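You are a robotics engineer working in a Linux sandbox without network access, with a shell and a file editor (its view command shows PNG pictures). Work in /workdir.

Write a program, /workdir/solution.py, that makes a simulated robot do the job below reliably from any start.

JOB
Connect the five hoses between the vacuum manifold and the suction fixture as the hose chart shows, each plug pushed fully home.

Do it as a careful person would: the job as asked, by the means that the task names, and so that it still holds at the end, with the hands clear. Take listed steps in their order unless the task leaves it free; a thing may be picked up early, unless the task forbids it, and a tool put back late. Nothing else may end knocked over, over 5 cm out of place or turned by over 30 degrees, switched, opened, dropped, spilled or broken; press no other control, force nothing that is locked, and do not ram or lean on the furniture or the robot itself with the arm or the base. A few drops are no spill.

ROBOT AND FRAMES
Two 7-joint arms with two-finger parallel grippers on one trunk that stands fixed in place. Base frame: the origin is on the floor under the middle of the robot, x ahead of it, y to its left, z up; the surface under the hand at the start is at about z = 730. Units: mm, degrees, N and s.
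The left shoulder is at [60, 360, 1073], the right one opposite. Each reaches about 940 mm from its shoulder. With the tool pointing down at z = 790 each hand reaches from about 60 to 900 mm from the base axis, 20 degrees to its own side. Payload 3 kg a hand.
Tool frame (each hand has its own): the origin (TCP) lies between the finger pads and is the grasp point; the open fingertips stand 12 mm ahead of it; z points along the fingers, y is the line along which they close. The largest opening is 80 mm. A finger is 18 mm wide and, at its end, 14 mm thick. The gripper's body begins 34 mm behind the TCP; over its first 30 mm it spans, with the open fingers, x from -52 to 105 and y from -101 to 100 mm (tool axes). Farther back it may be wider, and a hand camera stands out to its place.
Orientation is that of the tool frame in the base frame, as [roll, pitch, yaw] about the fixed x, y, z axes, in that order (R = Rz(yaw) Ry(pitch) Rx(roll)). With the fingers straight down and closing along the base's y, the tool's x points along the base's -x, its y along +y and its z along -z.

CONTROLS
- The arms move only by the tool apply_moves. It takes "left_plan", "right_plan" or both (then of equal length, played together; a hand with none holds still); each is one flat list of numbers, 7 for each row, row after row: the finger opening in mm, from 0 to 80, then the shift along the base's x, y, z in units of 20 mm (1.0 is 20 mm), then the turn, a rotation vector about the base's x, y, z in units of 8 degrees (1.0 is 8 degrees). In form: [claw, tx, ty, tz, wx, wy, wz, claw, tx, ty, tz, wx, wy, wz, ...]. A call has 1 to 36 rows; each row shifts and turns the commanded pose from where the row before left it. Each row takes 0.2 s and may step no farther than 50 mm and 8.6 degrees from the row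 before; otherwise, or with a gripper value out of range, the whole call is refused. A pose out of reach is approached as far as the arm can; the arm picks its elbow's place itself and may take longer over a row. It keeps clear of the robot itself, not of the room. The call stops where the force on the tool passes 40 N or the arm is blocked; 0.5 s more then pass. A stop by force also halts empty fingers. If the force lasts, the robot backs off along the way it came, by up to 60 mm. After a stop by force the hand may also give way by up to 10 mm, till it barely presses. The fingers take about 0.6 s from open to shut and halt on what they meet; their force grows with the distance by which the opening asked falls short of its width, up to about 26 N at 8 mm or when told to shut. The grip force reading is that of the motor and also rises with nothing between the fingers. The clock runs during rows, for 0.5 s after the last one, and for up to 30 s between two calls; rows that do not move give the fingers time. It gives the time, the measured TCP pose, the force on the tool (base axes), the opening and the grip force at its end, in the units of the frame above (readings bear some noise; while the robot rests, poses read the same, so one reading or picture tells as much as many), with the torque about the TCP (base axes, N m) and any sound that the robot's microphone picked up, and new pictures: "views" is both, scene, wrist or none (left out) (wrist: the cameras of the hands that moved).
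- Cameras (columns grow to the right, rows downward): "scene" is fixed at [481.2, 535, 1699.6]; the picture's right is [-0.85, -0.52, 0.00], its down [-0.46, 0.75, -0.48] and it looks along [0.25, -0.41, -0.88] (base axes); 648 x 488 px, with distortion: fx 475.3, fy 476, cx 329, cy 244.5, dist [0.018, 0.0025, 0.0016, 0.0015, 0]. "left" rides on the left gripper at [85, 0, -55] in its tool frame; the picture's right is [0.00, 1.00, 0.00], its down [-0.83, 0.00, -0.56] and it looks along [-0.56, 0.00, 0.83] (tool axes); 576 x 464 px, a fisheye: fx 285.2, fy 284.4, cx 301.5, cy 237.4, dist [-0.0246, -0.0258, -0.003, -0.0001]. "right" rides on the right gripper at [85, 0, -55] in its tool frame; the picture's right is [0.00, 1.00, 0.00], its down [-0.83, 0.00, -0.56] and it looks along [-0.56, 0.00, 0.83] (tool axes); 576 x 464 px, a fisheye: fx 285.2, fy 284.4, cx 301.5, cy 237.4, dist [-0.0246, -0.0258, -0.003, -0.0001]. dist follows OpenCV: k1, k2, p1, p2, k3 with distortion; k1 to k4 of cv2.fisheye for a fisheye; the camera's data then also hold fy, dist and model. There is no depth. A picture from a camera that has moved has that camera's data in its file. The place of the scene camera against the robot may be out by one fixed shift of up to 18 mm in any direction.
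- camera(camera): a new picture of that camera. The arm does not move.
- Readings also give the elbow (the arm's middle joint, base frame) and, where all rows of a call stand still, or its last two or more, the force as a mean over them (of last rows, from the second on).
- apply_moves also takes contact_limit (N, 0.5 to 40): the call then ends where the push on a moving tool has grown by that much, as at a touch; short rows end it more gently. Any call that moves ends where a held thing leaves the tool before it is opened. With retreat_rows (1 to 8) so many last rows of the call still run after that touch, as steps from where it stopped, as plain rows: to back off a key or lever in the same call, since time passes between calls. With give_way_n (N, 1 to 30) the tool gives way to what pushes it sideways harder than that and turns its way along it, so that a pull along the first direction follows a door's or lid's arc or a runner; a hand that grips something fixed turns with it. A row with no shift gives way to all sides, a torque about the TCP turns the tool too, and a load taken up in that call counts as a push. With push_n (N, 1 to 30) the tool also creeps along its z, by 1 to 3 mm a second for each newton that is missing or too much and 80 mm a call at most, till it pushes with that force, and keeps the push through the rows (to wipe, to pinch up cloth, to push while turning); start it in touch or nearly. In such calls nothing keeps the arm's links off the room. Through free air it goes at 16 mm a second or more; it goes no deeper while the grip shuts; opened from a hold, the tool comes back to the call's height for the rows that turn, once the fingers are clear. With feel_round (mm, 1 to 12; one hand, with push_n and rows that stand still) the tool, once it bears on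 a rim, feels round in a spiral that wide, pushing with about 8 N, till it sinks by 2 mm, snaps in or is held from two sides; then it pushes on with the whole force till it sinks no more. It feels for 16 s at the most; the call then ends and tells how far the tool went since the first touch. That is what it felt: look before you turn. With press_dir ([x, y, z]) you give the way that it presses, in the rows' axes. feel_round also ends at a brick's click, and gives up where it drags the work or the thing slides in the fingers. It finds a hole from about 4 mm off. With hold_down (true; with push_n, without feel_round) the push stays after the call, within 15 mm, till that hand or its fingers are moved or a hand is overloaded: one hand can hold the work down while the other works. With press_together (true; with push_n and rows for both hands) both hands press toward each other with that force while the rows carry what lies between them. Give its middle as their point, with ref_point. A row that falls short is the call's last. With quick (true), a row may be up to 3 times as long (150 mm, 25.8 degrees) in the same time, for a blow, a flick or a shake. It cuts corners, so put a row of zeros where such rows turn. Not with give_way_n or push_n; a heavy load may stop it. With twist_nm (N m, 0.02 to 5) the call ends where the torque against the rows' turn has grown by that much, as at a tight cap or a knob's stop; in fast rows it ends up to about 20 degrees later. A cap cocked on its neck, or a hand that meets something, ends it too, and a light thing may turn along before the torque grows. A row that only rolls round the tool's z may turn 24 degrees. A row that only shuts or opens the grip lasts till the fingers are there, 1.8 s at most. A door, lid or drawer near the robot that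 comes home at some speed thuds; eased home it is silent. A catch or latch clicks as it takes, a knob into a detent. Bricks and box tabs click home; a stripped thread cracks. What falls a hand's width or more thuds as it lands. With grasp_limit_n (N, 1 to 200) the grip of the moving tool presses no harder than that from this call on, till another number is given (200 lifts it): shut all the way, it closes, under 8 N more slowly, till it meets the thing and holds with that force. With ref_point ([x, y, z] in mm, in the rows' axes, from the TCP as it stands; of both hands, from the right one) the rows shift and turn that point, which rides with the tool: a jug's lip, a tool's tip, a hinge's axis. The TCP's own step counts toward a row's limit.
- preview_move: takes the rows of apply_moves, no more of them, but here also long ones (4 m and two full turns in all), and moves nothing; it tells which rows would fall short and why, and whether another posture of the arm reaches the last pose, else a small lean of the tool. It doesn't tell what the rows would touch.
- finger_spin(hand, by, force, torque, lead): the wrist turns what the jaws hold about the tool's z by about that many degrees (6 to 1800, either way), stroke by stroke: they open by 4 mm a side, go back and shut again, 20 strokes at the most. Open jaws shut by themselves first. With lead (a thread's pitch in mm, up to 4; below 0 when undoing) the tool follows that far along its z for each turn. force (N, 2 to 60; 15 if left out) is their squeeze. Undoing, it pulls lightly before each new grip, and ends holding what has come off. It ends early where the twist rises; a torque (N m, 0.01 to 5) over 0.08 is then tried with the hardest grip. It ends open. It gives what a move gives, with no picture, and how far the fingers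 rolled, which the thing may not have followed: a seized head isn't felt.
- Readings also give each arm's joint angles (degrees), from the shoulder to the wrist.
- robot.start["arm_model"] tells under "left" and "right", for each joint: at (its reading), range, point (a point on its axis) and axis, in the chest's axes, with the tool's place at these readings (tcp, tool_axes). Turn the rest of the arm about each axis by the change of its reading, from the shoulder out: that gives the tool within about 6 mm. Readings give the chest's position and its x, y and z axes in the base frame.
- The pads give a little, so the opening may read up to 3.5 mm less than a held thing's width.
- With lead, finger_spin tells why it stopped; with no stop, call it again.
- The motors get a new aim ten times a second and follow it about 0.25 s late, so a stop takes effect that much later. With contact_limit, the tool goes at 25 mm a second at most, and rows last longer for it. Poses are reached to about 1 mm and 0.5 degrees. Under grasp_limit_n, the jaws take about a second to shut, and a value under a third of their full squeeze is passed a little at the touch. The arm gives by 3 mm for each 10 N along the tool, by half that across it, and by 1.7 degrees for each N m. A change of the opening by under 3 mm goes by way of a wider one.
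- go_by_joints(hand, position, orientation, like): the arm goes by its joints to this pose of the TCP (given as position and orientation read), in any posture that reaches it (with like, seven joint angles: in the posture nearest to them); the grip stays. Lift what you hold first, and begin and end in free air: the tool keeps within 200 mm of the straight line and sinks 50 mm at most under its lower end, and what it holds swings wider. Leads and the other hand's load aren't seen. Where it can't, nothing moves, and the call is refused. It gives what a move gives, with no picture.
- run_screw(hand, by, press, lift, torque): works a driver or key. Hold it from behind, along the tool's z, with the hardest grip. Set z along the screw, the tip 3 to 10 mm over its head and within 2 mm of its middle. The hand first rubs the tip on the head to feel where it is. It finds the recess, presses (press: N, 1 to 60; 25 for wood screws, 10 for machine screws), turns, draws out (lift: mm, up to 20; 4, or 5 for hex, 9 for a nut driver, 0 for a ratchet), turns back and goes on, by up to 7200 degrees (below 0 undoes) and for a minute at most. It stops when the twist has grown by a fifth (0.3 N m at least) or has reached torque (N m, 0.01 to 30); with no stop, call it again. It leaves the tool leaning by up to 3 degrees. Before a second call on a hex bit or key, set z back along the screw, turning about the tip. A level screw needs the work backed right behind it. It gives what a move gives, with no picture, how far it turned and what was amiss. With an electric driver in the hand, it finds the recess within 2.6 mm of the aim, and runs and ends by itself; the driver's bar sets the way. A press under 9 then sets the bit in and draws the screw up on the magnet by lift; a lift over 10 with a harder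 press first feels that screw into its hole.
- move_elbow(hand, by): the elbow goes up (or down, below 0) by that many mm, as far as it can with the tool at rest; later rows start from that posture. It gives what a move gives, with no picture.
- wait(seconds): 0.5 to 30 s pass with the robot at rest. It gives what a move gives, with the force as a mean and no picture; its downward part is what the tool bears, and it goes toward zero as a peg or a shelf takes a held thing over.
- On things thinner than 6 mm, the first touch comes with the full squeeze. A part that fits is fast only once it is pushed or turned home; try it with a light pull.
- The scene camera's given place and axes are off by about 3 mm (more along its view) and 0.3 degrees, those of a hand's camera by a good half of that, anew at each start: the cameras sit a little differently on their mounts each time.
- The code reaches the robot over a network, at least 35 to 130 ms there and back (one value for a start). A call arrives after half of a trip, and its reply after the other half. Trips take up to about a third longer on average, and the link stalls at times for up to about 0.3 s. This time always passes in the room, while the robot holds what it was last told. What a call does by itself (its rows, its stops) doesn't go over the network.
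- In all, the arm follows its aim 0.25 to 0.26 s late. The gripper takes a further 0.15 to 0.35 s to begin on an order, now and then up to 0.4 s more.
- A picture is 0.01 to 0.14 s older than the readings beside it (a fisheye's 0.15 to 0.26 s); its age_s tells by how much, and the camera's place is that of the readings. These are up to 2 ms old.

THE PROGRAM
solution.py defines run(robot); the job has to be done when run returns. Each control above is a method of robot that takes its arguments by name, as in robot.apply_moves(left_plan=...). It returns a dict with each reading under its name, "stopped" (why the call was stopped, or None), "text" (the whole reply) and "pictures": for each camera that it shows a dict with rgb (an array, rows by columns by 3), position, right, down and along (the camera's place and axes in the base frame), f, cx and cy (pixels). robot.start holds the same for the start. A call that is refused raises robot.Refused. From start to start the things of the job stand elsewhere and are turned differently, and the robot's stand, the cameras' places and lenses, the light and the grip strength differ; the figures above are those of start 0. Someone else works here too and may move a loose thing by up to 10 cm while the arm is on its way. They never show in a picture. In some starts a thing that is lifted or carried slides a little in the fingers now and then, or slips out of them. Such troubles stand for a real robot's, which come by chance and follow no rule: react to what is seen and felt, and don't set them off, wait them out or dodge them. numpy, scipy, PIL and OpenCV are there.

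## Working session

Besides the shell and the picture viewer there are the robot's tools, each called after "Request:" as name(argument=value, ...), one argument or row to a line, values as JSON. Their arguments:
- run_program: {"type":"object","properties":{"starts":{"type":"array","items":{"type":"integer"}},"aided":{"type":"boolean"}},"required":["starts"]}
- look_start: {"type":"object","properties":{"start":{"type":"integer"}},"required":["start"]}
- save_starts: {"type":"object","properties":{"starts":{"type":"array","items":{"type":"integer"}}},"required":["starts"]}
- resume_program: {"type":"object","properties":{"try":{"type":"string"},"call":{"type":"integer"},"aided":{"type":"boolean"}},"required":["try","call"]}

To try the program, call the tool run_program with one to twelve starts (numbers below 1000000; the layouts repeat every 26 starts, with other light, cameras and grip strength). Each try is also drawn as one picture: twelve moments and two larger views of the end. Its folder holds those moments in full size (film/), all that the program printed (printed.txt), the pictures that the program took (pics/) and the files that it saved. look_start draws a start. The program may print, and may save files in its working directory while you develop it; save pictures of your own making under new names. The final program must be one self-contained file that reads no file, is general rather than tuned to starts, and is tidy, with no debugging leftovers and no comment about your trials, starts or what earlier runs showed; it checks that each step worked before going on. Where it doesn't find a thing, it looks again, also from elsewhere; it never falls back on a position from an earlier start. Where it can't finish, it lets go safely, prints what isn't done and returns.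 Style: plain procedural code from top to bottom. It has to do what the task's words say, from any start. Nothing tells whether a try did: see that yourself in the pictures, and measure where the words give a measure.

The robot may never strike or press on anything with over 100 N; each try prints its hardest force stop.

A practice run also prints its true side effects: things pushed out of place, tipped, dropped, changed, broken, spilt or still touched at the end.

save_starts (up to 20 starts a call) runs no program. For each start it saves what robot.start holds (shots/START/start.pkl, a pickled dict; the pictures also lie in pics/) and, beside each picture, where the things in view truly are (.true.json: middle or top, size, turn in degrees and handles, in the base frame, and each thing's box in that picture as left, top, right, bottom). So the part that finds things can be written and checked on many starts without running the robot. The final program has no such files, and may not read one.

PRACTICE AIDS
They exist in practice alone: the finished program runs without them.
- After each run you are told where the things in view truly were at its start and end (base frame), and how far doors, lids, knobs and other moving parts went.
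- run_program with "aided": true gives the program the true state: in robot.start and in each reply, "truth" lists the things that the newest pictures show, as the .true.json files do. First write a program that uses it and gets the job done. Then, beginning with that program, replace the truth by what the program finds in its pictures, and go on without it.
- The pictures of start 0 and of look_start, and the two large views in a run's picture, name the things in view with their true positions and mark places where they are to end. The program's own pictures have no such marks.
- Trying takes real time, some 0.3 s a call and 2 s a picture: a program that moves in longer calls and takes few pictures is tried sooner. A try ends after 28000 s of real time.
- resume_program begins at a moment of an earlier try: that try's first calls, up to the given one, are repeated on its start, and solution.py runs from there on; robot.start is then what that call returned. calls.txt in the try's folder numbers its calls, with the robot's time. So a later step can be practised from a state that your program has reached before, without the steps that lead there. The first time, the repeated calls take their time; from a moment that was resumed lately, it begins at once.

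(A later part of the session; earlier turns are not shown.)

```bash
        lower(robot, hand, at_height(arm["aim"], tool_height(arm["tilt"], OVER_HOSE + 0.5)), arm["yaw"], arm["tilt"])
    for hand in hands:
        let_go(robot, hand)


def aimed_anew(views, end, grip):
    """The grip, set right by the close views; None if it is no longer to be had."""
    colour, grips = end["colour"], []
    if grip["length"] < SLEEVE_HALF:
        plug = locate_plug(views, end["plug"])
        if plug:
            grips = pinch_grips(near_table(views, plug["place"]), plug)
    else:
        found = locate_hose(views, colour, grip["spot"], grip["yaw"])
        if found:
            spot, yaw = found
            table = near_table(views, spot)
            for along in (0.0, 8.0, -8.0, 16.0, -16.0):
                grips += straddles(table, colour, spot + along * heading(yaw), yaw, grip["length"])
    grips = [new for new in grips if new["hand"] == grip["hand"] and abs(new["yaw"] - grip["yaw"]) < 45.0]
    return min(grips, key=lambda new: new["shared"], default=None)


def shift_hose(robot, moves):
    """Take a hose by one or two grips and lay it down at their goals. With plugs seated, a light tug ends the move."""
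    goals, height = {}, 0.0
    for end, planned, goal, yaw in moves:
        hand = planned["hand"]
        make_room(robot, hand, [planned["place"], goal])
        views = close_look(robot, planned)
        grip = views and aimed_anew(views, end, planned)
        if not grip or not take(robot, grip):
            missed.append((hand, end["colour"], planned["place"]))
            for other in goals:
                let_go(robot, other)
            return
        shift(robot, hand, 3.0 * UP)
        goals[hand] = (goal, yaw)
        needed = 30.0 + 25.0 * len(moves) + 0.33 * min(grip["length"], 200.0)
        height = max(height, needed, height_of(grip["place"]) + 30.0)
    if not carry(robot, goals, height, **({"contact_limit": 5.0} if seated else {})):
        missed.extend((planned["hand"], end["colour"], planned["place"]) for end, planned, _, _ in moves)
    set_down(robot, goals)


def regrip(robot, grip, goal, yaw):
    """Take a pinched plug to a free place and grip it firmly there, between half-open fingers. True if that worked."""
    hand = grip["hand"]
    if not carry(robot, {hand: (goal, yaw)}, max(50.0, height_of(grip["place"]) + 30.0)):
        set_down(robot, [hand])
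        return False
    lower(robot, hand, at_height(goal, tool_height(0.0, OVER_HOSE)), yaw, 0.0)
    set_opening(robot, hand, 2 * SLEEVE_RADIUS + 3.5)
    place = at_height(goal + (grip["length"] - GRIP_BEHIND) * heading(yaw), tool_height(GRIP_TILT))
    move(robot, hand, [(place + 5.0 * UP, yaw, GRIP_TILT)], settle=2)
    move(robot, hand, [(place, yaw, GRIP_TILT)], step=2.0, contact_limit=6.0)
    if arms[hand]["at"][2] < place[2] + 2.5 and shut_on(robot, hand, SLEEVE_WIDTHS):
        return True
    let_go(robot, hand)
    return False


def pick_up(robot, table, end):
    """Get the plug firmly between the fingers while it lies level on the table. True if that worked."""
    hand = end["grip"]["hand"]
    make_room(robot, hand, [end["place"], end["port"]])
    views = close_look(robot, end["grip"])
    plug = views and locate_plug(views, end["plug"])
    grip = plug and lifting_grip(near_table(views, plug["place"]), plug, [hand], end["side"])
    if not grip:
        return False
    if grip["tilt"] == GRIP_TILT:
        return take(robot, grip)
    goal = regrip_goal(table, end, grip)
    if not goal or not take(robot, grip):
        return False
    return regrip(robot, grip, *goal)


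def push(robot, hand, side, **options):
    """Push the held plug at the block. Gives whether it sank in, and whether it snapped."""
    plan = {hand + "_plan": [0.0] * 7 * 5}
    reply = robot.apply_moves(**plan, push_n=15.0, press_dir=heading(bench[side]["yaw"]).tolist(), **options)
    take_reading(hand, reply, True)
    snapped = "snap" in str(reply.get("heard", ""))
    return snapped or "sank" in str(reply["stopped"]), snapped


def push_again(robot, hand, side, colour, gap):
    """Grip a plug afresh where it stands in its port, which lets it come level, and push it to the bottom."""
    yaw = bench[side]["yaw"]
    place = port_of(side, colour) - (SLEEVE_HALF + GRIP_BEHIND + gap) * heading(yaw)
    place += (tool_height(GRIP_TILT) - SLEEVE_RADIUS) * UP
    set_opening(robot, hand, GRIP_OPENING + 2.0)
    if np.linalg.norm(arms[hand]["aim"] - place) > 20.0:
        make_room(robot, hand, [place])
        travel(robot, {hand: (place + 60.0 * UP, yaw, GRIP_TILT)})
        lower(robot, hand, place, yaw, GRIP_TILT)
    else:
        move(robot, hand, [(place, yaw, GRIP_TILT)], step=3.0, contact_limit=6.0)
    if shut_on(robot, hand, SLEEVE_WIDTHS):
        if gap > 2.5:
            push(robot, hand, side, feel_round=1.0)
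        push(robot, hand, side)


def plug_in(robot, hand, end):
    """Push the held plug into its port and let go of it there. False if it did not go in."""
    arm, side, yaw = arms[hand], end["side"], bench[end["side"]]["yaw"]
    ahead = heading(yaw)
    touch = end["port"] - (TIP_END + GRIP_BEHIND) * ahead + arm["over_axis"] * UP
    make_room(robot, hand, [touch])
    if not carry(robot, {hand: (touch - 20.0 * ahead, yaw)}, CARRY_HEIGHT):
        return False
    for radius in (4.0, 7.0):
        move(robot, hand, [(touch - 20.0 * ahead, yaw, GRIP_TILT)], step=12.0, settle=3)
        move(robot, hand, [(touch - 5.0 * ahead, yaw, GRIP_TILT)], step=4.0, contact_limit=5.0)
        if not holding(hand):
            break
        sank, snapped = push(robot, hand, side, feel_round=radius)
        if sank and (arm["at"] - touch) @ ahead > 5.0:
            if snapped:
                push(robot, hand, side)
            else:
                push_again(robot, hand, side, end["colour"], 5.0)
            let_go(robot, hand)
            seated[side, end["colour"]] = None
            return True
        shift(robot, hand, -((arm["at"] - touch) @ ahead + 20.0) * ahead, step=8.0)
    if not holding(hand):
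        let_go(robot, hand)
    return False


def put_back(robot, taken):
    """Lay the plugs that the hands still hold in front of the loops, with the hose slack."""
    goals = {}
    for hand, end in taken.items():
        if holding(hand):
            side, colour = end["side"], end["colour"]
            sideways = SIDE[side] * 250.0
            if (OTHER[side], colour) in seated:
                sideways = on_bench(port_of(OTHER[side], colour))[1] + SIDE[side] * 330.0
            goals[hand] = (bench_point(290.0, sideways, 0.0), bench["yaw"] + SIDE[side] * 75.0)
    if goals:
        carry(robot, goals, CARRY_HEIGHT)
    set_down(robot, goals)


def connect(robot, table, ends):
    """Take up these ends of a hose, one in each hand, and plug them in."""
    taken = {}
    for end in sorted(ends, key=lambda end: end["grip"]["tilt"]):
        hand = end["grip"]["hand"]
        if not pick_up(robot, table, end):
            missed.append((hand, end["colour"], end["place"]))
            for other in taken:
                let_go(robot, other)
            return
        arms[hand]["over_axis"] = height_of(arms[hand]["at"]) - SLEEVE_RADIUS
        shift(robot, hand, 3.0 * UP)
        taken[hand] = end
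    sideways = {hand: on_bench(end["port"])[1] for hand, end in taken.items()}
    if len(taken) == 2:
        sideways["right"] = min(sideways["right"], sideways["left"] - HANDS_APART)
    goals = {hand: (bench_point(115.0, sideways[hand], 0.0), bench["yaw"]) for hand in taken}
    going = carry(robot, goals, CARRY_HEIGHT)
    for hand in sorted(taken):
        going = going and holding(hand) and plug_in(robot, hand, taken[hand])
    put_back(robot, taken)
E
cat > src/h_main.py <<'E'

# ---------------------------------------------------------------- the job

def check_ports(robot):
    """See which plugs are in their ports, and push home any that stand off or have crept out."""
    for pushes_left in (3, 2, 1, 0):
        before, gaps = dict(seated), port_gaps(robot)
        seated.clear()
        for key, gap in gaps.items():
            home_gap = gap if before.get(key) is None else before[key]
            seated[key] = home_gap if gap <= min(HOME_GAP, home_gap + 0.8) else None
        short = [key for key in seated if seated[key] is None]
        if not short or not pushes_left:
            return
        for side, colour in short:
            push_again(robot, side, side, colour, gaps[side, colour])
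            let_go(robot, side)


def describe_hoses(table, ends, tries):
    """The loose hoses by colour, each with its ends, the grips that would connect them and what stands against that."""
    for end in ends:
        side, hands = end["side"], [end["side"]]
        if end["anchor"] is not None and within_reach(OTHER[side], end["port"], bench["yaw"], GRIP_TILT) is not None:
            hands.append(OTHER[side])
        end["grip"] = end["plug"] and lifting_grip(table, end["plug"], hands, side)
    colours = [colour for colour in COLOURS if any(end["colour"] == colour for end in ends)]
    hoses = {}
    for colour in colours:
        own = [end for end in ends if end["colour"] == colour]
        cramped = len(own) == 2 and on_bench(own[0]["place"])[1] - on_bench(own[1]["place"])[1] < HANDS_APART
        hoses[colour] = dict(
            ends=own,
            tries=tries[colour],
            cramped=cramped,
            unready=cramped or not all(end["grip"] for end in own),
            hemmed=any(too_near(end["place"]) > 10.0 and not end["grip"] for end in own),
            under={other: place for end in own for other, place in crossings(table, end, colours).items()},
            distance=on_bench(own[0]["line"])[0].mean())
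    return hoses


def in_the_way(hose, colour):
    """Whether a hose would be hard to get at once that of this colour is connected. After many tries it is let be."""
    under = any(under_loop(colour, end["place"]) > 15.0 for end in hose["ends"])
    return (hose["hemmed"] and hose["tries"] < 12) or (under and hose["tries"] < 5)


def to_shift(hoses, colour):
    """The hoses that have to be shifted before this one is connected, from the top and the front of the pile."""
    def depth(other):
        return 250.0 * len(hoses[other]["under"]) + 30.0 * hoses[other]["tries"] - hoses[other]["distance"]

    needed = [other for other, hose in hoses.items()
              if (hose["unready"] if other == colour else in_the_way(hose, colour))]
    on_top = [other for other, hose in hoses.items()
              if other not in needed and not hose["under"] and hose["tries"] < 3
              and any(other in hoses[low]["under"] for low in needed)]
    return sorted(needed + on_top, key=depth)


def trouble(hoses, colour):
    """How much has to be done before a hose can be connected, and how much lifting it would disturb."""
    hose, queue = hoses[colour], to_shift(hoses, colour)
    moves = (sum(1.0 + 0.7 * bool(hoses[other]["under"]) for other in queue)
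             + 1.7 * len(set(hose["under"]) - set(queue))
             + 0.3 * max(hose["tries"] - 4, 0) - 3.0 * (len(hose["ends"]) == 1))
    return ONE_MOVE * moves + 0.3 * hose["distance"]


def next_step(table, hoses, anyhow):
    """What to do next: (colour, moves) to shift a hose, (colour, None) to connect it, or None.

    A poor shift is made only if nothing better is at hand. With anyhow, a hose is connected as far as that can be had.
    """
    at_edge = [colour for colour, hose in hoses.items()
               if near_edge(hose["ends"][0]["line"]).max() > 60.0 and hose["tries"] < 12]
    order, poor = sorted(hoses, key=lambda colour: trouble(hoses, colour)), []
    for colour in order:
        queue = to_shift(hoses, colour)
        for other in at_edge + queue:
            plan = plan_shift(table, hoses, other, queue + [colour])
            if plan and (plan[0] < 2.5 * ONE_MOVE or hoses[other]["hemmed"] or other in at_edge):
                return other, plan[1]
            if plan:
                poor.append((plan[0] + trouble(hoses, colour), other, plan[1]))
        if not queue:
            return colour, None
    if poor:
        return min(poor, key=lambda option: option[0])[1:]
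    grippable = [colour for colour in order if any(end["grip"] for end in hoses[colour]["ends"])]
    return (grippable[0], None) if anyhow and grippable else None


def connect_hoses(robot):
    """Look, do the next step and check it, till all plugs are seated or no view shows anything more to try."""
    tries, idle = dict.fromkeys(COLOURS, 0), 0
    for _ in range(MAX_STEPS):
        table, ends = survey(robot, idle)
        hoses = describe_hoses(table, ends, tries)
        step = next_step(table, hoses, idle >= 2)
        if step is None:
            missed.clear()
            idle += 1
            if idle > 4:
                return
            continue
        (colour, moves), idle = step, 0
        tries[colour] += 1
        if moves:
            shift_hose(robot, moves)
        else:
            ends = [end for end in hoses[colour]["ends"] if end["grip"]]
            connect(robot, table, ends[:1] if hoses[colour]["cramped"] else ends)
        if seated or not moves:
            check_ports(robot)
        if len(seated) == 2 * len(COLOURS):
            return


def run(robot):
    wake_arms(robot)
    seated.clear()
    missed.clear()
    labels = measure_blocks(robot)
    if labels is None or not read_chart(robot, labels):
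        print("Not done: no hose is connected, since the ports or the chart could not be read.")
        return
    try:
        connect_hoses(robot)
    except robot.Refused as refusal:
        print(f"Giving up, since a move was refused: {refusal}")
        for hand in HANDS:
            take_reading(hand, arms[hand]["reply"], True)
        set_down(robot, HANDS)
    travel(robot, {hand: survey_pose(hand) for hand in HANDS})
    for colour, (side, name) in product(COLOURS, zip(HANDS, ("manifold", "fixture"))):
        if seated.get((side, colour)) is None:
            print(f"Not done: the {colour} hose is not fully connected to the {name}.")
E
python3 - <<'E'
from ed import *
sub('e_hand.py','''def triangulate(''','''def near_table(views, place):
    """A small plan around a thing, at its height, with the plugs marked."""
    return mark_plugs(near_map(views, place, height_of(place)))


def triangulate(''')
sub('a_base.py','''seated = {}   # per (side, colour) of a plug in its port: the gap that it showed when it was pushed home''','''seated = {}   # per (side, colour) of a plug in its port: the gap at which it was seen to be home, else None''')
sub('./dbg.py',"if not r: _p('   NOPICK',end['key'])","if not r: _p('   NOPICK',end['side'],end['colour'])")
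sub('./dbg.py',"""def plug_in(robot,hand,side,colour):
    r=_pi(robot,hand,side,colour); _p('   plug_in',side,colour,r); return r""","""def plug_in(robot,hand,end):
    r=_pi(robot,hand,end); _p('   plug_in',end['side'],end['colour'],r); return r""")
sub('./t6.py',"describe_hoses(table,ends,tries)","describe_hoses(table,ends,{**dict.fromkeys(COLOURS,0),**tries})")
sub('./dbg.py',"MAX_STEPS=30","MAX_STEPS=40")
E
awk 'length>120{print FILENAME":"FNR}' src/*.py; grep -n "tip_height\|\"key\"" src/*.py; sed -i 's/v\[.tints.\]=tints(v\[.rgb.\],arms\[v\[.hand.\]\]\[.wood.\])/&; v["wood"]=arms[v["hand"]]["wood"]/' t7.py t6.py; python3 t7.py 10 11 14 0 4 1
```

```text
b/b:487 10 3.0 10 | y/y:440 11 2.0 10 | b/y:711 14 2.6 10 | w/y:367 0 3.1 10 | y/b:49 4 2.2 10 | y/b:31 1 2.8 10 | 
```

```bash
cd /workdir && ls && wc -l src/* && cat build.py && python3 build.py dbg.py && python3 -c "import solution"
```

```text
build.py
cr.py
dbg.py
dev.py
e1.py
e2.py
e3.py
e4.py
e5.py
ed.py
el.py
explib.py
geo.py
ik.py
ik2.py
ik3.py
m1.py
m2.py
m3.py
m4.py
m5.py
m6.py
m7.py
m8.py
mem.py
montage.py
old
pics
runs
shifts.pkl
shots
show.py
solution.py
src
st.py
start0
sv.py
t1.py
t10.py
t11.py
t12.py
t13.py
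t2.py
t3.py
t4.py
t5.py
t6.py
t7.py
t8.py
t9.py
tr.sh
v
x_elbow.py
x_few.py
x_lift.py
x_reach.py
x_room.py
x_survey.py
  305 src/a_base.py
  154 src/b_ports.py
   94 src/c_chart.py
  228 src/d_table.py
  185 src/e_hand.py
  348 src/f_plan.py
  230 src/g_act.py
  139 src/h_main.py
 1683 total
import glob,sys
src='\n'.join(open(f).read() for f in sorted(glob.glob('/workdir/src/[a-y]_*.py')))
for f in sys.argv[1:]: src+='\n\n'+open(f).read()
open('/workdir/solution.py','w').write(src)
```

```bash
cd /workdir && cat src/a_base.py src/b_ports.py src/c_chart.py
```

```text
"""Connect five hoses between the manifold and the fixture as the wall chart shows.

The hand cameras measure the ten ports, read the chart and map the hoses on the table. Each hose is then taken up
by both plugs, which are pushed home one after the other. A hose whose plugs cannot be gripped where they lie is
first laid in a free place. After every step the table is mapped anew and the plugs in the ports are checked.

Units are mm, degrees and N; places are in the base frame. "left" and "right" name the hands and also the port
blocks that they serve: the manifold on the left, the fixture on the right.
"""
from functools import lru_cache, reduce
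from itertools import product

import cv2
import numpy as np
from scipy import ndimage
from scipy.optimize import least_squares, linear_sum_assignment
from scipy.spatial.transform import Rotation
from scipy.stats import theilslopes

HANDS = ("left", "right")
SIDE = {"left": 1, "right": -1}
OTHER = {"left": "right", "right": "left"}
UP = np.array([0.0, 0.0, 1.0])
TABLE_GUESS, WRIST_LENGTH = 730.0, 210.0
SHOULDER = {hand: np.array([60.0, SIDE[hand] * 360.0, 1073.0]) for hand in HANDS}

# Sizes of the parts. Along a plug, 0 is the middle of its coloured sleeve and the tip is ahead.
PORT_PITCH, PORT_HEIGHT, RING_RADIUS = 45.0, 40.0, 11.0
BLOCK_HALF, BLOCK_TOP = 115.0, 80.0
SLEEVE_RADIUS, SLEEVE_HALF, TIP_END, BARB_END = 8.0, 14.0, 30.0, -22.0
HOSE_RADIUS, HOSE_LENGTH = 3.0, 490.0
SPAN = HOSE_LENGTH - 2 * BARB_END    # from sleeve to sleeve

# A plug is carried with the fingers leaning toward its tip, holding it a little behind the sleeve's middle.
GRIP_TILT, GRIP_BEHIND, GRIP_OPENING = 18.0, 5.0, 22.0
SLEEVE_WIDTHS = (12.0, 17.5)    # openings at which the fingers hold a sleeve
ON_TABLE, OVER_HOSE = 1.6, 7.0    # heights of fingertips that just clear the table, and a hose on it
HANDS_APART, TRAVEL_HEIGHT, CARRY_HEIGHT = 320.0, 180.0, 75.0
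HOME_GAP = 1.8    # a sleeve that stands farther off the face is not home
NEAR_PLUG = 120.0    # up to this far along its hose, a grip still steers the plug
ONE_MOVE = 120.0    # the planner's cost of having to shift a hose once more
MAX_STEPS = 70

# Boxes (depth behind the face, way to the left, height) that hold each block and what stands behind it.
FURNITURE = {"left": [((0, -115, 0), (300, 115, 80)),       # manifold and supply pipe
                      ((12, -135, 0), (45, 135, 6)),        # its feet
                      ((12, 38, 0), (300, 92, 152))],       # gauge
             "right": [((0, -115, 0), (300, 115, 80)),      # port block of the fixture
                       ((8, -135, 0), (300, 135, 12)),      # base plate
                       ((45, -90, 0), (300, 90, 160)),      # workpiece, its near side
                       ((75, -125, 0), (300, 125, 160))]}   # workpiece and suction cups

# How far to its side, from the gap between the blocks, each hand meets a wall or the machine next to the table.
WALL = {"left": 675.0, "right": 600.0}

# Boxes of the hand in its tool frame, without the fingers.
HAND = [((-20, -101, -105), (20, 101, -34)),    # body
        ((-53, -30, -82), (-33, 30, -44)),      # connector
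        ((20, -28, -85), (95, 28, -49)),        # camera
        ((95, -28, -85), (107, 28, -58)),
        ((-50, -50, -180), (50, 50, -105))]     # wrist

# Colours as log(red/green) and log(blue/green), taken relative to the wood of the table.
COLOURS = ("red", "yellow", "green", "blue", "white")
CHROMA = {"red": (0.78, 0.16), "yellow": (-0.02, -0.85), "green": (-0.78, -0.25),
          "blue": (-0.44, 0.74), "white": (-0.17, 0.21), "brass": (0.2, -0.75)}

arms = {}     # per hand: commanded pose, last reading, correction of the camera mount
bench = {}    # table height, port blocks and chart, as measured
seated = {}   # per (side, colour) of a plug in its port: the gap at which it was seen to be home, else None
missed = []   # (hand, colour, place) of the grips that did not work


# ---------------------------------------------------------------- geometry and cameras

def heading(yaw):
    """Level unit vector(s) at the given yaw."""
    a = np.radians(yaw)
    return np.stack([np.cos(a), np.sin(a), np.zeros_like(a)], -1)


def yaw_of(vector):
    return np.degrees(np.arctan2(vector[..., 1], vector[..., 0]))


def wrap(angle):
    """The same angle between -180 and 180."""
    return (angle + 180.0) % 360.0 - 180.0


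def unit(vector):
    return vector / (np.linalg.norm(vector, axis=-1, keepdims=True) + 1e-12)


def level_distance(first, second):
    return np.linalg.norm((first - second)[..., :2], axis=-1)


def tool_axes(yaw, tilt):
    """Tool orientation with the fingers leaning by tilt toward yaw and the camera behind them."""
    return Rotation.from_euler("yz", [-tilt, yaw], degrees=True).as_matrix() @ np.diag([-1.0, 1.0, -1.0])


def bench_point(distance, sideways, height):
    """The place so far in front of the port faces, left of the gap between the blocks and over the table."""
    return bench["origin"] - distance * heading(bench["yaw"]) + sideways * heading(bench["yaw"] + 90.0) + height * UP


def on_bench(points):
    """The reverse of bench_point."""
    offset = np.asarray(points) - bench["origin"]
    return -offset @ heading(bench["yaw"]), offset @ heading(bench["yaw"] + 90.0), offset[..., 2]


def remount(picture, mount):
    """The picture with its camera shifted and turned by the mount's error."""
    axes = np.array([picture["right"], picture["down"], picture["along"]], float)
    turned = Rotation.from_rotvec(mount[3:], degrees=True).as_matrix() @ axes
    return dict(picture, eye=np.asarray(picture["position"], float) + mount[:3] @ axes, axes=turned)


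def project(view, points):
    """Pixels of points in a fisheye view."""
    q = (np.asarray(points) - view["eye"]) @ view["axes"].T
    k = view["dist"]
    r = np.hypot(q[..., 0], q[..., 1]) + 1e-9
    t = np.minimum(np.arctan2(r, q[..., 2]), 1.4)
    t2 = t * t
    scale = t * (1 + t2 * (k[0] + t2 * (k[1] + t2 * (k[2] + t2 * k[3])))) / r
    return np.stack([view["f"] * q[..., 0] * scale + view["cx"], view["fy"] * q[..., 1] * scale + view["cy"]], -1)


def rays(view, pixels):
    """Unit directions of pixels in a fisheye view."""
    pixels = np.asarray(pixels, float)
    x, y = (pixels[..., 0] - view["cx"]) / view["f"], (pixels[..., 1] - view["cy"]) / view["fy"]
    k = view["dist"]
    r = np.hypot(x, y) + 1e-12
    t = r
    for _ in range(12):
        t2 = t * t
        t = np.minimum(r / (1 + t2 * (k[0] + t2 * (k[1] + t2 * (k[2] + t2 * k[3])))), 1.4)
    return np.stack([np.sin(t) * x / r, np.sin(t) * y / r, np.cos(t)], -1) @ view["axes"]


def in_clear_view(view, pixels):
    """Whether pixels lie inside the lens circle and short of the hand's own fingers."""
    x, y = (pixels[..., 0] - view["cx"]) / view["f"], (pixels[..., 1] - view["cy"]) / view["fy"]
    return (np.hypot(x, y) < 0.93) & (y < 0.23) & (pixels[..., 1] > 1)


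def sample(image, pixels):
    """Values of an image at a two-dimensional array of pixels."""
    pixels = pixels.astype(np.float32)
    return cv2.remap(image, pixels[..., 0], pixels[..., 1], cv2.INTER_LINEAR, borderMode=cv2.BORDER_REPLICATE)


def enlarged(coarse, factor, shape):
    """A layer that was worked out at every factor-th point, for all points."""
    v, u = np.indices(shape, np.float32) / factor
    return sample(coarse.astype(np.float32), np.stack([u, v], -1))


def plane_grid(origin, across, down, columns, rows):
    """Points of a plane, as rows by columns by 3."""
    return origin + np.asarray(columns)[None, :, None] * across + np.asarray(rows)[:, None, None] * down


def wood_colour(view):
    """Colour of the table in a view: the median of what lies ahead of the robot."""
    points = plane_grid(TABLE_GUESS * UP, heading(0.0), heading(90.0), np.arange(300, 750, 6), np.arange(-500, 600, 6))
    pixels = project(view, points)
    return np.median(sample(view["rgb"], pixels)[in_clear_view(view, pixels)], 0) + 1.0


def tints(rgb, wood):
    """log(red/green), log(blue/green) and log(green) of colours, relative to the wood."""
    level = np.log(rgb.astype(np.float32) / wood.astype(np.float32) + 0.02)
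    return np.stack([level[..., 0] - level[..., 1], level[..., 2] - level[..., 1], level[..., 1]], -1)


def colour_shares(shade):
    """For each hose colour and for brass, how much of it (0 to 1) each pixel shows."""
    shares = {}
    for name, chroma in CHROMA.items():
        size = float(np.hypot(*chroma))
        along = (shade[..., 0] * chroma[0] + shade[..., 1] * chroma[1]) / size
        beside = np.abs(shade[..., 0] * chroma[1] - shade[..., 1] * chroma[0]) / size
        purity = np.clip((0.75 * along + 0.06 - beside) / (0.3 * np.abs(along) + 0.03), 0, 1)
        shares[name] = np.clip((along / size - 0.15) / 0.6, 0, 1) * purity
    shares["white"] *= 1 - np.clip(2.5 * cv2.dilate(shares["blue"] - 0.45, np.ones((5, 5), np.uint8)), 0, 1)
    shares["white"] *= np.clip(5.0 * shade[..., 2] + 2.8, 0, 1)
    shares["blue"] *= 1 - shares["white"] * (shade[..., 2] > -0.15)
    return shares


def look(robot, hand):
    """A new picture from the hand's camera, with its corrected place and its colours."""
    arm = arms[hand]
    view = remount(robot.camera(camera=hand)["pictures"][hand], arm["mount"])
    if arm["wood"] is None:
        arm["wood"] = wood_colour(view)
    return dict(view, wood=arm["wood"], tints=tints(view["rgb"], arm["wood"]))


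# ---------------------------------------------------------------- motion

def measured_pose(hand, reply):
    """The hand's position and axes in a reply."""
    return (np.array(reply[hand + "_position"], float),
            Rotation.from_euler("xyz", reply[hand + "_orientation"], degrees=True).as_matrix())


def take_reading(hand, reply, resume):
    """Keep a reply; where the hand did not get to its aim, go on from where it is."""
    arm = arms[hand]
    arm["reply"] = reply
    arm["at"], arm["at_axes"] = measured_pose(hand, reply)
    if resume:
        arm["aim"], arm["axes"] = arm["at"], arm["at_axes"]
        across = arm["axes"][:, 1]
        arm["yaw"] += wrap(yaw_of(across) - 90.0 - arm["yaw"])
        arm["tilt"] = np.degrees(np.arctan2(arm["axes"][:, 2] @ heading(arm["yaw"]), -arm["axes"][2, 2]))


def rows_to(arm, position, yaw, tilt, count):
    """So many equal rows that take the arm's commanded pose to the given one."""
    rows = []
    for share in np.arange(1, count + 1) / count:
        axes = tool_axes(arm["yaw"] + share * (yaw - arm["yaw"]), arm["tilt"] + share * (tilt - arm["tilt"]))
        turn = Rotation.from_matrix(axes @ arm["axes"].T).as_rotvec(degrees=True)
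        turn *= min(1.0, 8.5 / (np.linalg.norm(turn) + 1e-9))
        rows.append([arm["opening"], *((position - arm["aim"]) / count / 20.0), *(turn / 8.0)])
        arm["axes"] = Rotation.from_rotvec(turn, degrees=True).as_matrix() @ arm["axes"]
    arm.update(aim=np.array(position, float), yaw=float(yaw), tilt=float(tilt))
    return rows


def move_hands(robot, paths, step=40.0, settle=0, **options):
    """Take the hands, in step, through their (position, yaw, tilt) poses. True if they got to the last.

    After two or more settling rows, later moves count from the measured pose, which takes out the arm's error.
    """
    rows = {hand: [] for hand in paths}
    for poses in zip(*paths.values()):
        needed = [max(np.linalg.norm(position - arms[hand]["aim"]) / step,
                      np.hypot(yaw - arms[hand]["yaw"], tilt - arms[hand]["tilt"]) / 7.5)
                  for hand, (position, yaw, tilt) in zip(paths, poses)]
        for hand, pose in zip(paths, poses):
            rows[hand] += rows_to(arms[hand], *pose, int(max(needed)) + 1)
    for hand in paths:
        rows[hand] += [[arms[hand]["opening"], 0, 0, 0, 0, 0, 0]] * settle
    for first in range(0, max(map(len, rows.values())), 36):
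        plans = {hand + "_plan": np.ravel(rows[hand][first:first + 36]).tolist() for hand in paths}
        reply = robot.apply_moves(**plans, **options)
        if reply["stopped"]:
            break
    misses = [np.linalg.norm(measured_pose(hand, reply)[0] - arms[hand]["aim"]) for hand in paths]
    arrived = not reply["stopped"] and max(misses) < 8.0
    for hand in paths:
        take_reading(hand, reply, settle >= 2 or not arrived)
    return arrived


def move(robot, hand, path, **options):
    """move_hands for one hand."""
    return move_hands(robot, {hand: path}, **options)


def swing(robot, hand, place, yaw, tilt):
    """Take a hand through free air by its joints, into the posture with the elbow up. False if that is refused.

    Straight moves let the elbow wander, in time against the walls; this brings it back.
    """
    bearing = yaw_of(place - SHOULDER[hand])
    posture = np.array([-SIDE[hand] * bearing, 15.0, 0.0, 130.0, 0.0, 45.0, SIDE[hand] * (yaw - bearing)])
    orientation = Rotation.from_matrix(tool_axes(yaw, tilt)).as_euler("xyz", degrees=True)
    try:
        reply = robot.go_by_joints(hand=hand, position=place.tolist(), orientation=orientation.tolist(),
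                                   like=posture.tolist())
    except robot.Refused:
        return False
    arms[hand].update(aim=place, yaw=yaw)
    take_reading(hand, reply, True)
    return True


def shift(robot, hand, by, **options):
    """Move the hand by a vector without turning it."""
    arm = arms[hand]
    return move(robot, hand, [(arm["aim"] + by, arm["yaw"], arm["tilt"])], **options)


def set_opening(robot, hand, opening):
    """Open or shut the fingers; gives the opening that they come to."""
    arms[hand]["opening"] = opening
    move(robot, hand, [], settle=1)
    return arms[hand]["reply"][hand + "_opening"]


def wake_arms(robot):
    """Take over the arms where they stand. The fingers shut with the first move, out of the cameras' way."""
    for hand in HANDS:
        arms[hand] = dict(yaw=0.0, opening=0.0, mount=np.zeros(6), wood=None)
        take_reading(hand, robot.start, True)

# ---------------------------------------------------------------- the port blocks

def port_places(block):
    """The five ports of a block, from left to right."""
    return block["middle"] + np.arange(2, -3, -1)[:, None] * PORT_PITCH * heading(block["yaw"] + 90.0)


def ring_candidates(view):
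    """Places at port height where the view shows a brass ring on a grey face."""
    shade = view["tints"]
    labels, _ = ndimage.label(shade[..., 0] - shade[..., 1] > -0.1)
    found = []
    for number, box in enumerate(ndimage.find_objects(labels), 1):
        rows, columns = np.nonzero(labels[box] == number)
        if not 20 <= len(rows) <= 3000:
            continue
        pixels = np.c_[columns + box[1].start, rows + box[0].start]
        ray = rays(view, pixels.mean(0))
        if ray[2] > -0.1 or ray[0] < 0.1:
            continue
        middle = view["eye"] + ray * (TABLE_GUESS + PORT_HEIGHT - view["eye"][2]) / ray[2]
        fan = rays(view, pixels)
        on_face = view["eye"] + fan * ((middle[0] - view["eye"][0]) / np.maximum(fan[:, 0], 0.01))[:, None]
        spread = np.sqrt(np.abs(np.linalg.eigvalsh(np.cov(on_face[:, 1:].T))))
        if spread[0] > 0.36 * RING_RADIUS and spread[1] < 0.75 * RING_RADIUS:
            found.append(middle)
    return found


def rows_of_five(rings):
    """Blocks, from left to right, that explain five evenly spaced rings each."""
    rings = np.array(rings).reshape(-1, 3)
    rows = []
    for a in rings:
        for b in rings:
            if abs(np.linalg.norm(a - b) - 4 * PORT_PITCH) < 12 and a[1] - b[1] > 3 * PORT_PITCH:
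                block = dict(middle=(a + b) / 2, yaw=float(yaw_of(a - b)) - 90.0)
                miss = np.linalg.norm(port_places(block)[:, None] - rings, axis=2).min(1)
                if miss.max() < 9:
                    rows.append((miss.sum(), block))
    blocks = []
    for _, block in sorted(rows, key=lambda row: row[0]):
        if all(np.linalg.norm(block["middle"] - other["middle"]) > 2 * BLOCK_HALF for other in blocks):
            blocks.append(block)
    return sorted(blocks[:2], key=lambda block: -block["middle"][1])


def ring_pixel(view, place, yaw):
    """Pixel of the centre of the port ring near a place, or None if it is not seen whole."""
    across, scale, reach = heading(yaw - 90.0), 0.25, 10.0
    steps = np.arange(-14.0 - reach, 14.0 + reach + 0.1, scale)
    pixels = project(view, plane_grid(place, across, -UP, steps, steps))
    inner = pixels[40:-40, 40:-40]
    if not in_clear_view(view, inner).all() or np.ptp(inner[len(inner) // 2], axis=0).max() < 16:
        return None
    patch = np.log(sample(view["rgb"], pixels).astype(np.float32) + 8)
    radius = np.hypot(*np.meshgrid(steps[40:-40], steps[40:-40])).astype(np.float32)
    hole, ring = (1 / (1 + np.exp((edge - radius) / 0.7)) for edge in (4.5, RING_RADIUS))
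    match = (cv2.matchTemplate(patch[..., 0], hole, cv2.TM_CCOEFF_NORMED)
             + cv2.matchTemplate(patch[..., 2], ring, cv2.TM_CCOEFF_NORMED)) / 2
    row, column = np.unravel_index(match.argmax(), match.shape)
    if match[row, column] < 0.65 or not (0 < row < len(match) - 1 and 0 < column < len(match) - 1):
        return None
    offset = []
    for scores, index in ((match[row], column), (match[:, column], row)):
        before, peak, after = scores[index - 1:index + 2]
        offset.append((index + 0.5 * (before - after) / (before - 2 * peak + after)) * scale - reach)
    return project(view, place + offset[0] * across - offset[1] * UP)


def fit_blocks(blocks, views):
    """Fit the blocks and both camera mounts to the rings in (hand, view) pairs; gives the pixel error."""
    def unpack(x):
        return ([dict(middle=np.array([x[3 * i], x[3 * i + 1], x[6]]), yaw=x[3 * i + 2]) for i in (0, 1)],
                {"left": x[7:13], "right": x[13:19]})

    def errors(x):
        fitted, mounts = unpack(x)
        places = np.vstack([port_places(block) for block in fitted])
        misses = [(project(remount(view, mounts[hand]), places[ports]) - pixels).ravel() / 0.3
                  for hand, view, ports, pixels in seen]
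        return np.concatenate(misses + [(x[6:] - expected) / doubts])

    expected = np.r_[TABLE_GUESS + PORT_HEIGHT, np.zeros(12)]
    doubts = np.r_[0.4, np.tile([2.0, 2.0, 2.0, 0.25, 0.25, 0.25], 2)]
    x = np.r_[[value for block in blocks for value in (*block["middle"][:2], block["yaw"])], expected]
    for _ in range(2):
        blocks, mounts = unpack(x)
        seen = []
        for hand, view in views:
            view = remount(view, mounts[hand])
            pixels = [ring_pixel(view, place, block["yaw"]) for block in blocks for place in port_places(block)]
            ports = [i for i, pixel in enumerate(pixels) if pixel is not None]
            if ports:
                seen.append((hand, view, ports, np.array([pixels[i] for i in ports])))
        if any(sum(len(s[2]) for s in seen if s[0] == hand) < 10 for hand in HANDS):
            return None
        fit = least_squares(errors, x, loss="soft_l1", f_scale=2.0)
        x = fit.x
    blocks, mounts = unpack(x)
    for hand, block in zip(HANDS, blocks):
        arms[hand]["mount"] = mounts[hand]
        bench[hand] = block
    bench["table"] = x[6] - PORT_HEIGHT
    bench["origin"] = (blocks[0]["middle"] + blocks[1]["middle"]) / 2 - PORT_HEIGHT * UP
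    bench["yaw"] = (blocks[0]["yaw"] + blocks[1]["yaw"]) / 2
    return 0.3 * np.sqrt(np.mean(fit.fun[:-len(expected)] ** 2))


def find_blocks(robot):
    """Rough places of both blocks, looking from several poses until they are seen."""
    rings = []
    for x, y, z in ((520, 200, 270), (440, 260, 300), (580, 150, 230), (480, 330, 330)):
        paths = {hand: [(np.array([x, 50.0 + SIDE[hand] * y, TABLE_GUESS + z]), 0.0, 10.0)] for hand in HANDS}
        move_hands(robot, paths, settle=2)
        for hand in HANDS:
            rings += ring_candidates(look(robot, hand))
        blocks = rows_of_five(rings)
        if len(blocks) == 2:
            return blocks
    return None


def ring_views(robot, blocks, higher):
    """(hand, view) pairs that show each block's rings to its hand from four sides."""
    poses = ((-20, 30, 65, 85), (45, 10, 110, 115), (0, -20, 70, 115), (-45, 15, 130, 110))
    views = []
    for hand, block, other_block in zip(HANDS, blocks, blocks[::-1]):
        move(robot, OTHER[hand], [(other_block["middle"] + [-150.0, -SIDE[hand] * 200.0, 280.0], 0.0, 0.0)])
        for turn, tilt, distance, height in poses:
            yaw = block["yaw"] + SIDE[hand] * turn
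            place = block["middle"] - distance * heading(yaw) + (height + higher) * UP
            move(robot, hand, [(place, yaw, tilt)], settle=3)
            views.append((hand, look(robot, hand)))
    return views


def measure_blocks(robot):
    """Find the ports and calibrate the hand cameras on them. Gives the labels over the ports, or None."""
    blocks = find_blocks(robot)
    if not blocks:
        return None
    views = []
    for higher in (0.0, 25.0, 55.0):
        views += ring_views(robot, blocks, higher)
        error = fit_blocks(blocks, views)
        if error is not None and error < 0.8:
            corrected = [remount(view, arms[hand]["mount"]) for hand, view in views]
            labels = {side: [port_label(bench[side], place, corrected) for place in port_places(bench[side])]
                      for side in HANDS}
            if all(label is not None for side in HANDS for label in labels[side]):
                return labels
    return None

# ---------------------------------------------------------------- the chart

def glyph(ink, box):
    """The ink in a box, scaled to a fixed height and made ready for correlation."""
    rows, columns = box
    scale = (rows.stop - rows.start) / 32.0
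    v, u = np.mgrid[-19.5:20, -13.5:14]
    middle = np.array([columns.start + columns.stop - 1, rows.start + rows.stop - 1]) / 2
    shape = cv2.GaussianBlur(sample(ink, middle + scale * np.stack([u, v], -1)), (0, 0), 0.8)
    return unit((shape - shape.mean()).ravel())


def ink_marks(rgb, window):
    """How dark each pixel is against its surroundings, and the boxes of the dark marks."""
    grey = rgb.astype(np.float32).mean(2) + 1
    ink = 1 - grey / cv2.morphologyEx(grey, cv2.MORPH_CLOSE, np.ones((window, window), np.uint8))
    return ink, ndimage.find_objects(ndimage.label(ink > 0.33)[0])


def port_label(block, place, views):
    """The glyph printed above a port, from the view that shows it largest."""
    across = heading(block["yaw"] - 90.0)
    points = plane_grid(place, across, -UP, np.arange(-14, 14.1, 0.5), np.arange(-38.5, -12.4, 0.5))
    best, largest = None, 0.0
    for view in views:
        pixels = project(view, points)
        size = abs(np.linalg.det([pixels[0, -1] - pixels[0, 0], pixels[-1, 0] - pixels[0, 0]]))
        if size > largest and in_clear_view(view, pixels).all():
            ink, boxes = ink_marks(sample(view["rgb"], pixels), 25)
            boxes = [box for box in boxes if 30 < box[0].stop - box[0].start < 50]
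            if len(boxes) == 1:
                best, largest = glyph(ink, boxes[0]), size
    return best


def chart_rows(view):
    """For each hose colour the two glyphs at the ends of its bar on the chart, or None."""
    wall = bench["origin"] + 300.0 * heading(bench["yaw"])
    points = plane_grid(wall, heading(bench["yaw"] - 90.0), -UP, np.arange(-550, 354, 4.0), np.arange(-600, -36, 4.0))
    pixels = enlarged(project(view, points), 5, (700, 1125))
    clear = in_clear_view(view, pixels)
    shares = colour_shares(sample(view["tints"], pixels))
    bars = {}
    for colour in COLOURS[:4]:
        boxes = ndimage.find_objects(ndimage.label((shares[colour] > 0.6) & clear)[0])
        boxes = [box for box in boxes if box[1].stop - box[1].start > max(100, 4 * (box[0].stop - box[0].start))]
        if len(boxes) != 1:
            return None
        bars[colour] = [(boxes[0][0].start + boxes[0][0].stop) / 2, boxes[0][0].stop - boxes[0][0].start,
                        boxes[0][1].start, boxes[0][1].stop]
    _, height, left, right = np.median(list(bars.values()), 0)
    ink, boxes = ink_marks(sample(view["rgb"], pixels), 31)
    boxes = [box for box in boxes if 0.8 < (box[0].stop - box[0].start) / height < 1.4
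             and box[1].stop - box[1].start < height and clear[box].all()]
    reach = 0.35 * (right - left)
    columns = ([box for box in boxes if left - reach < box[1].stop < left],
               [box for box in boxes if right < box[1].start < right + reach])
    if any(len(column) != len(COLOURS) for column in columns):
        return None
    rows = {}
    for first, second in zip(*columns):
        level = (first[0].start + first[0].stop) / 2
        named = [colour for colour, bar in bars.items() if abs(bar[0] - level) < height / 2]
        rows[named[0] if named else "white"] = (glyph(ink, first), glyph(ink, second))
    return rows if len(rows) == len(COLOURS) else None


def match_chart(rows, labels):
    """For each hand and colour the port whose label the chart names, or None if that is in doubt."""
    best, best_score = None, 0.6
    for columns in ((0, 1), (1, 0)):
        chart, score = {}, 1.0
        for hand, column in zip(HANDS, columns):
            likeness = np.array([[rows[colour][column] @ label for label in labels[hand]] for colour in COLOURS])
            colours, ports = linear_sum_assignment(-likeness)
            chart[hand] = {COLOURS[c]: int(p) for c, p in zip(colours, ports)}
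            score = min(score, likeness[colours, ports].min())
        if score > best_score:
            best, best_score = chart, score
    return best


def read_chart(robot, labels):
    """Read the chart by matching its glyphs with the labels over the ports. True if that worked."""
    travel(robot, {hand: survey_pose(hand) for hand in HANDS})
    for distance, sideways, height in ((0, 150, 400), (40, 90, 430), (40, 210, 380), (130, 150, 470)):
        travel(robot, {"left": (bench_point(distance, sideways, height), bench["yaw"] - 12.0, 48.0)}, settle=2)
        rows = chart_rows(look(robot, "left"))
        bench["chart"] = rows and match_chart(rows, labels)
        if bench["chart"]:
            return True
    return False
```

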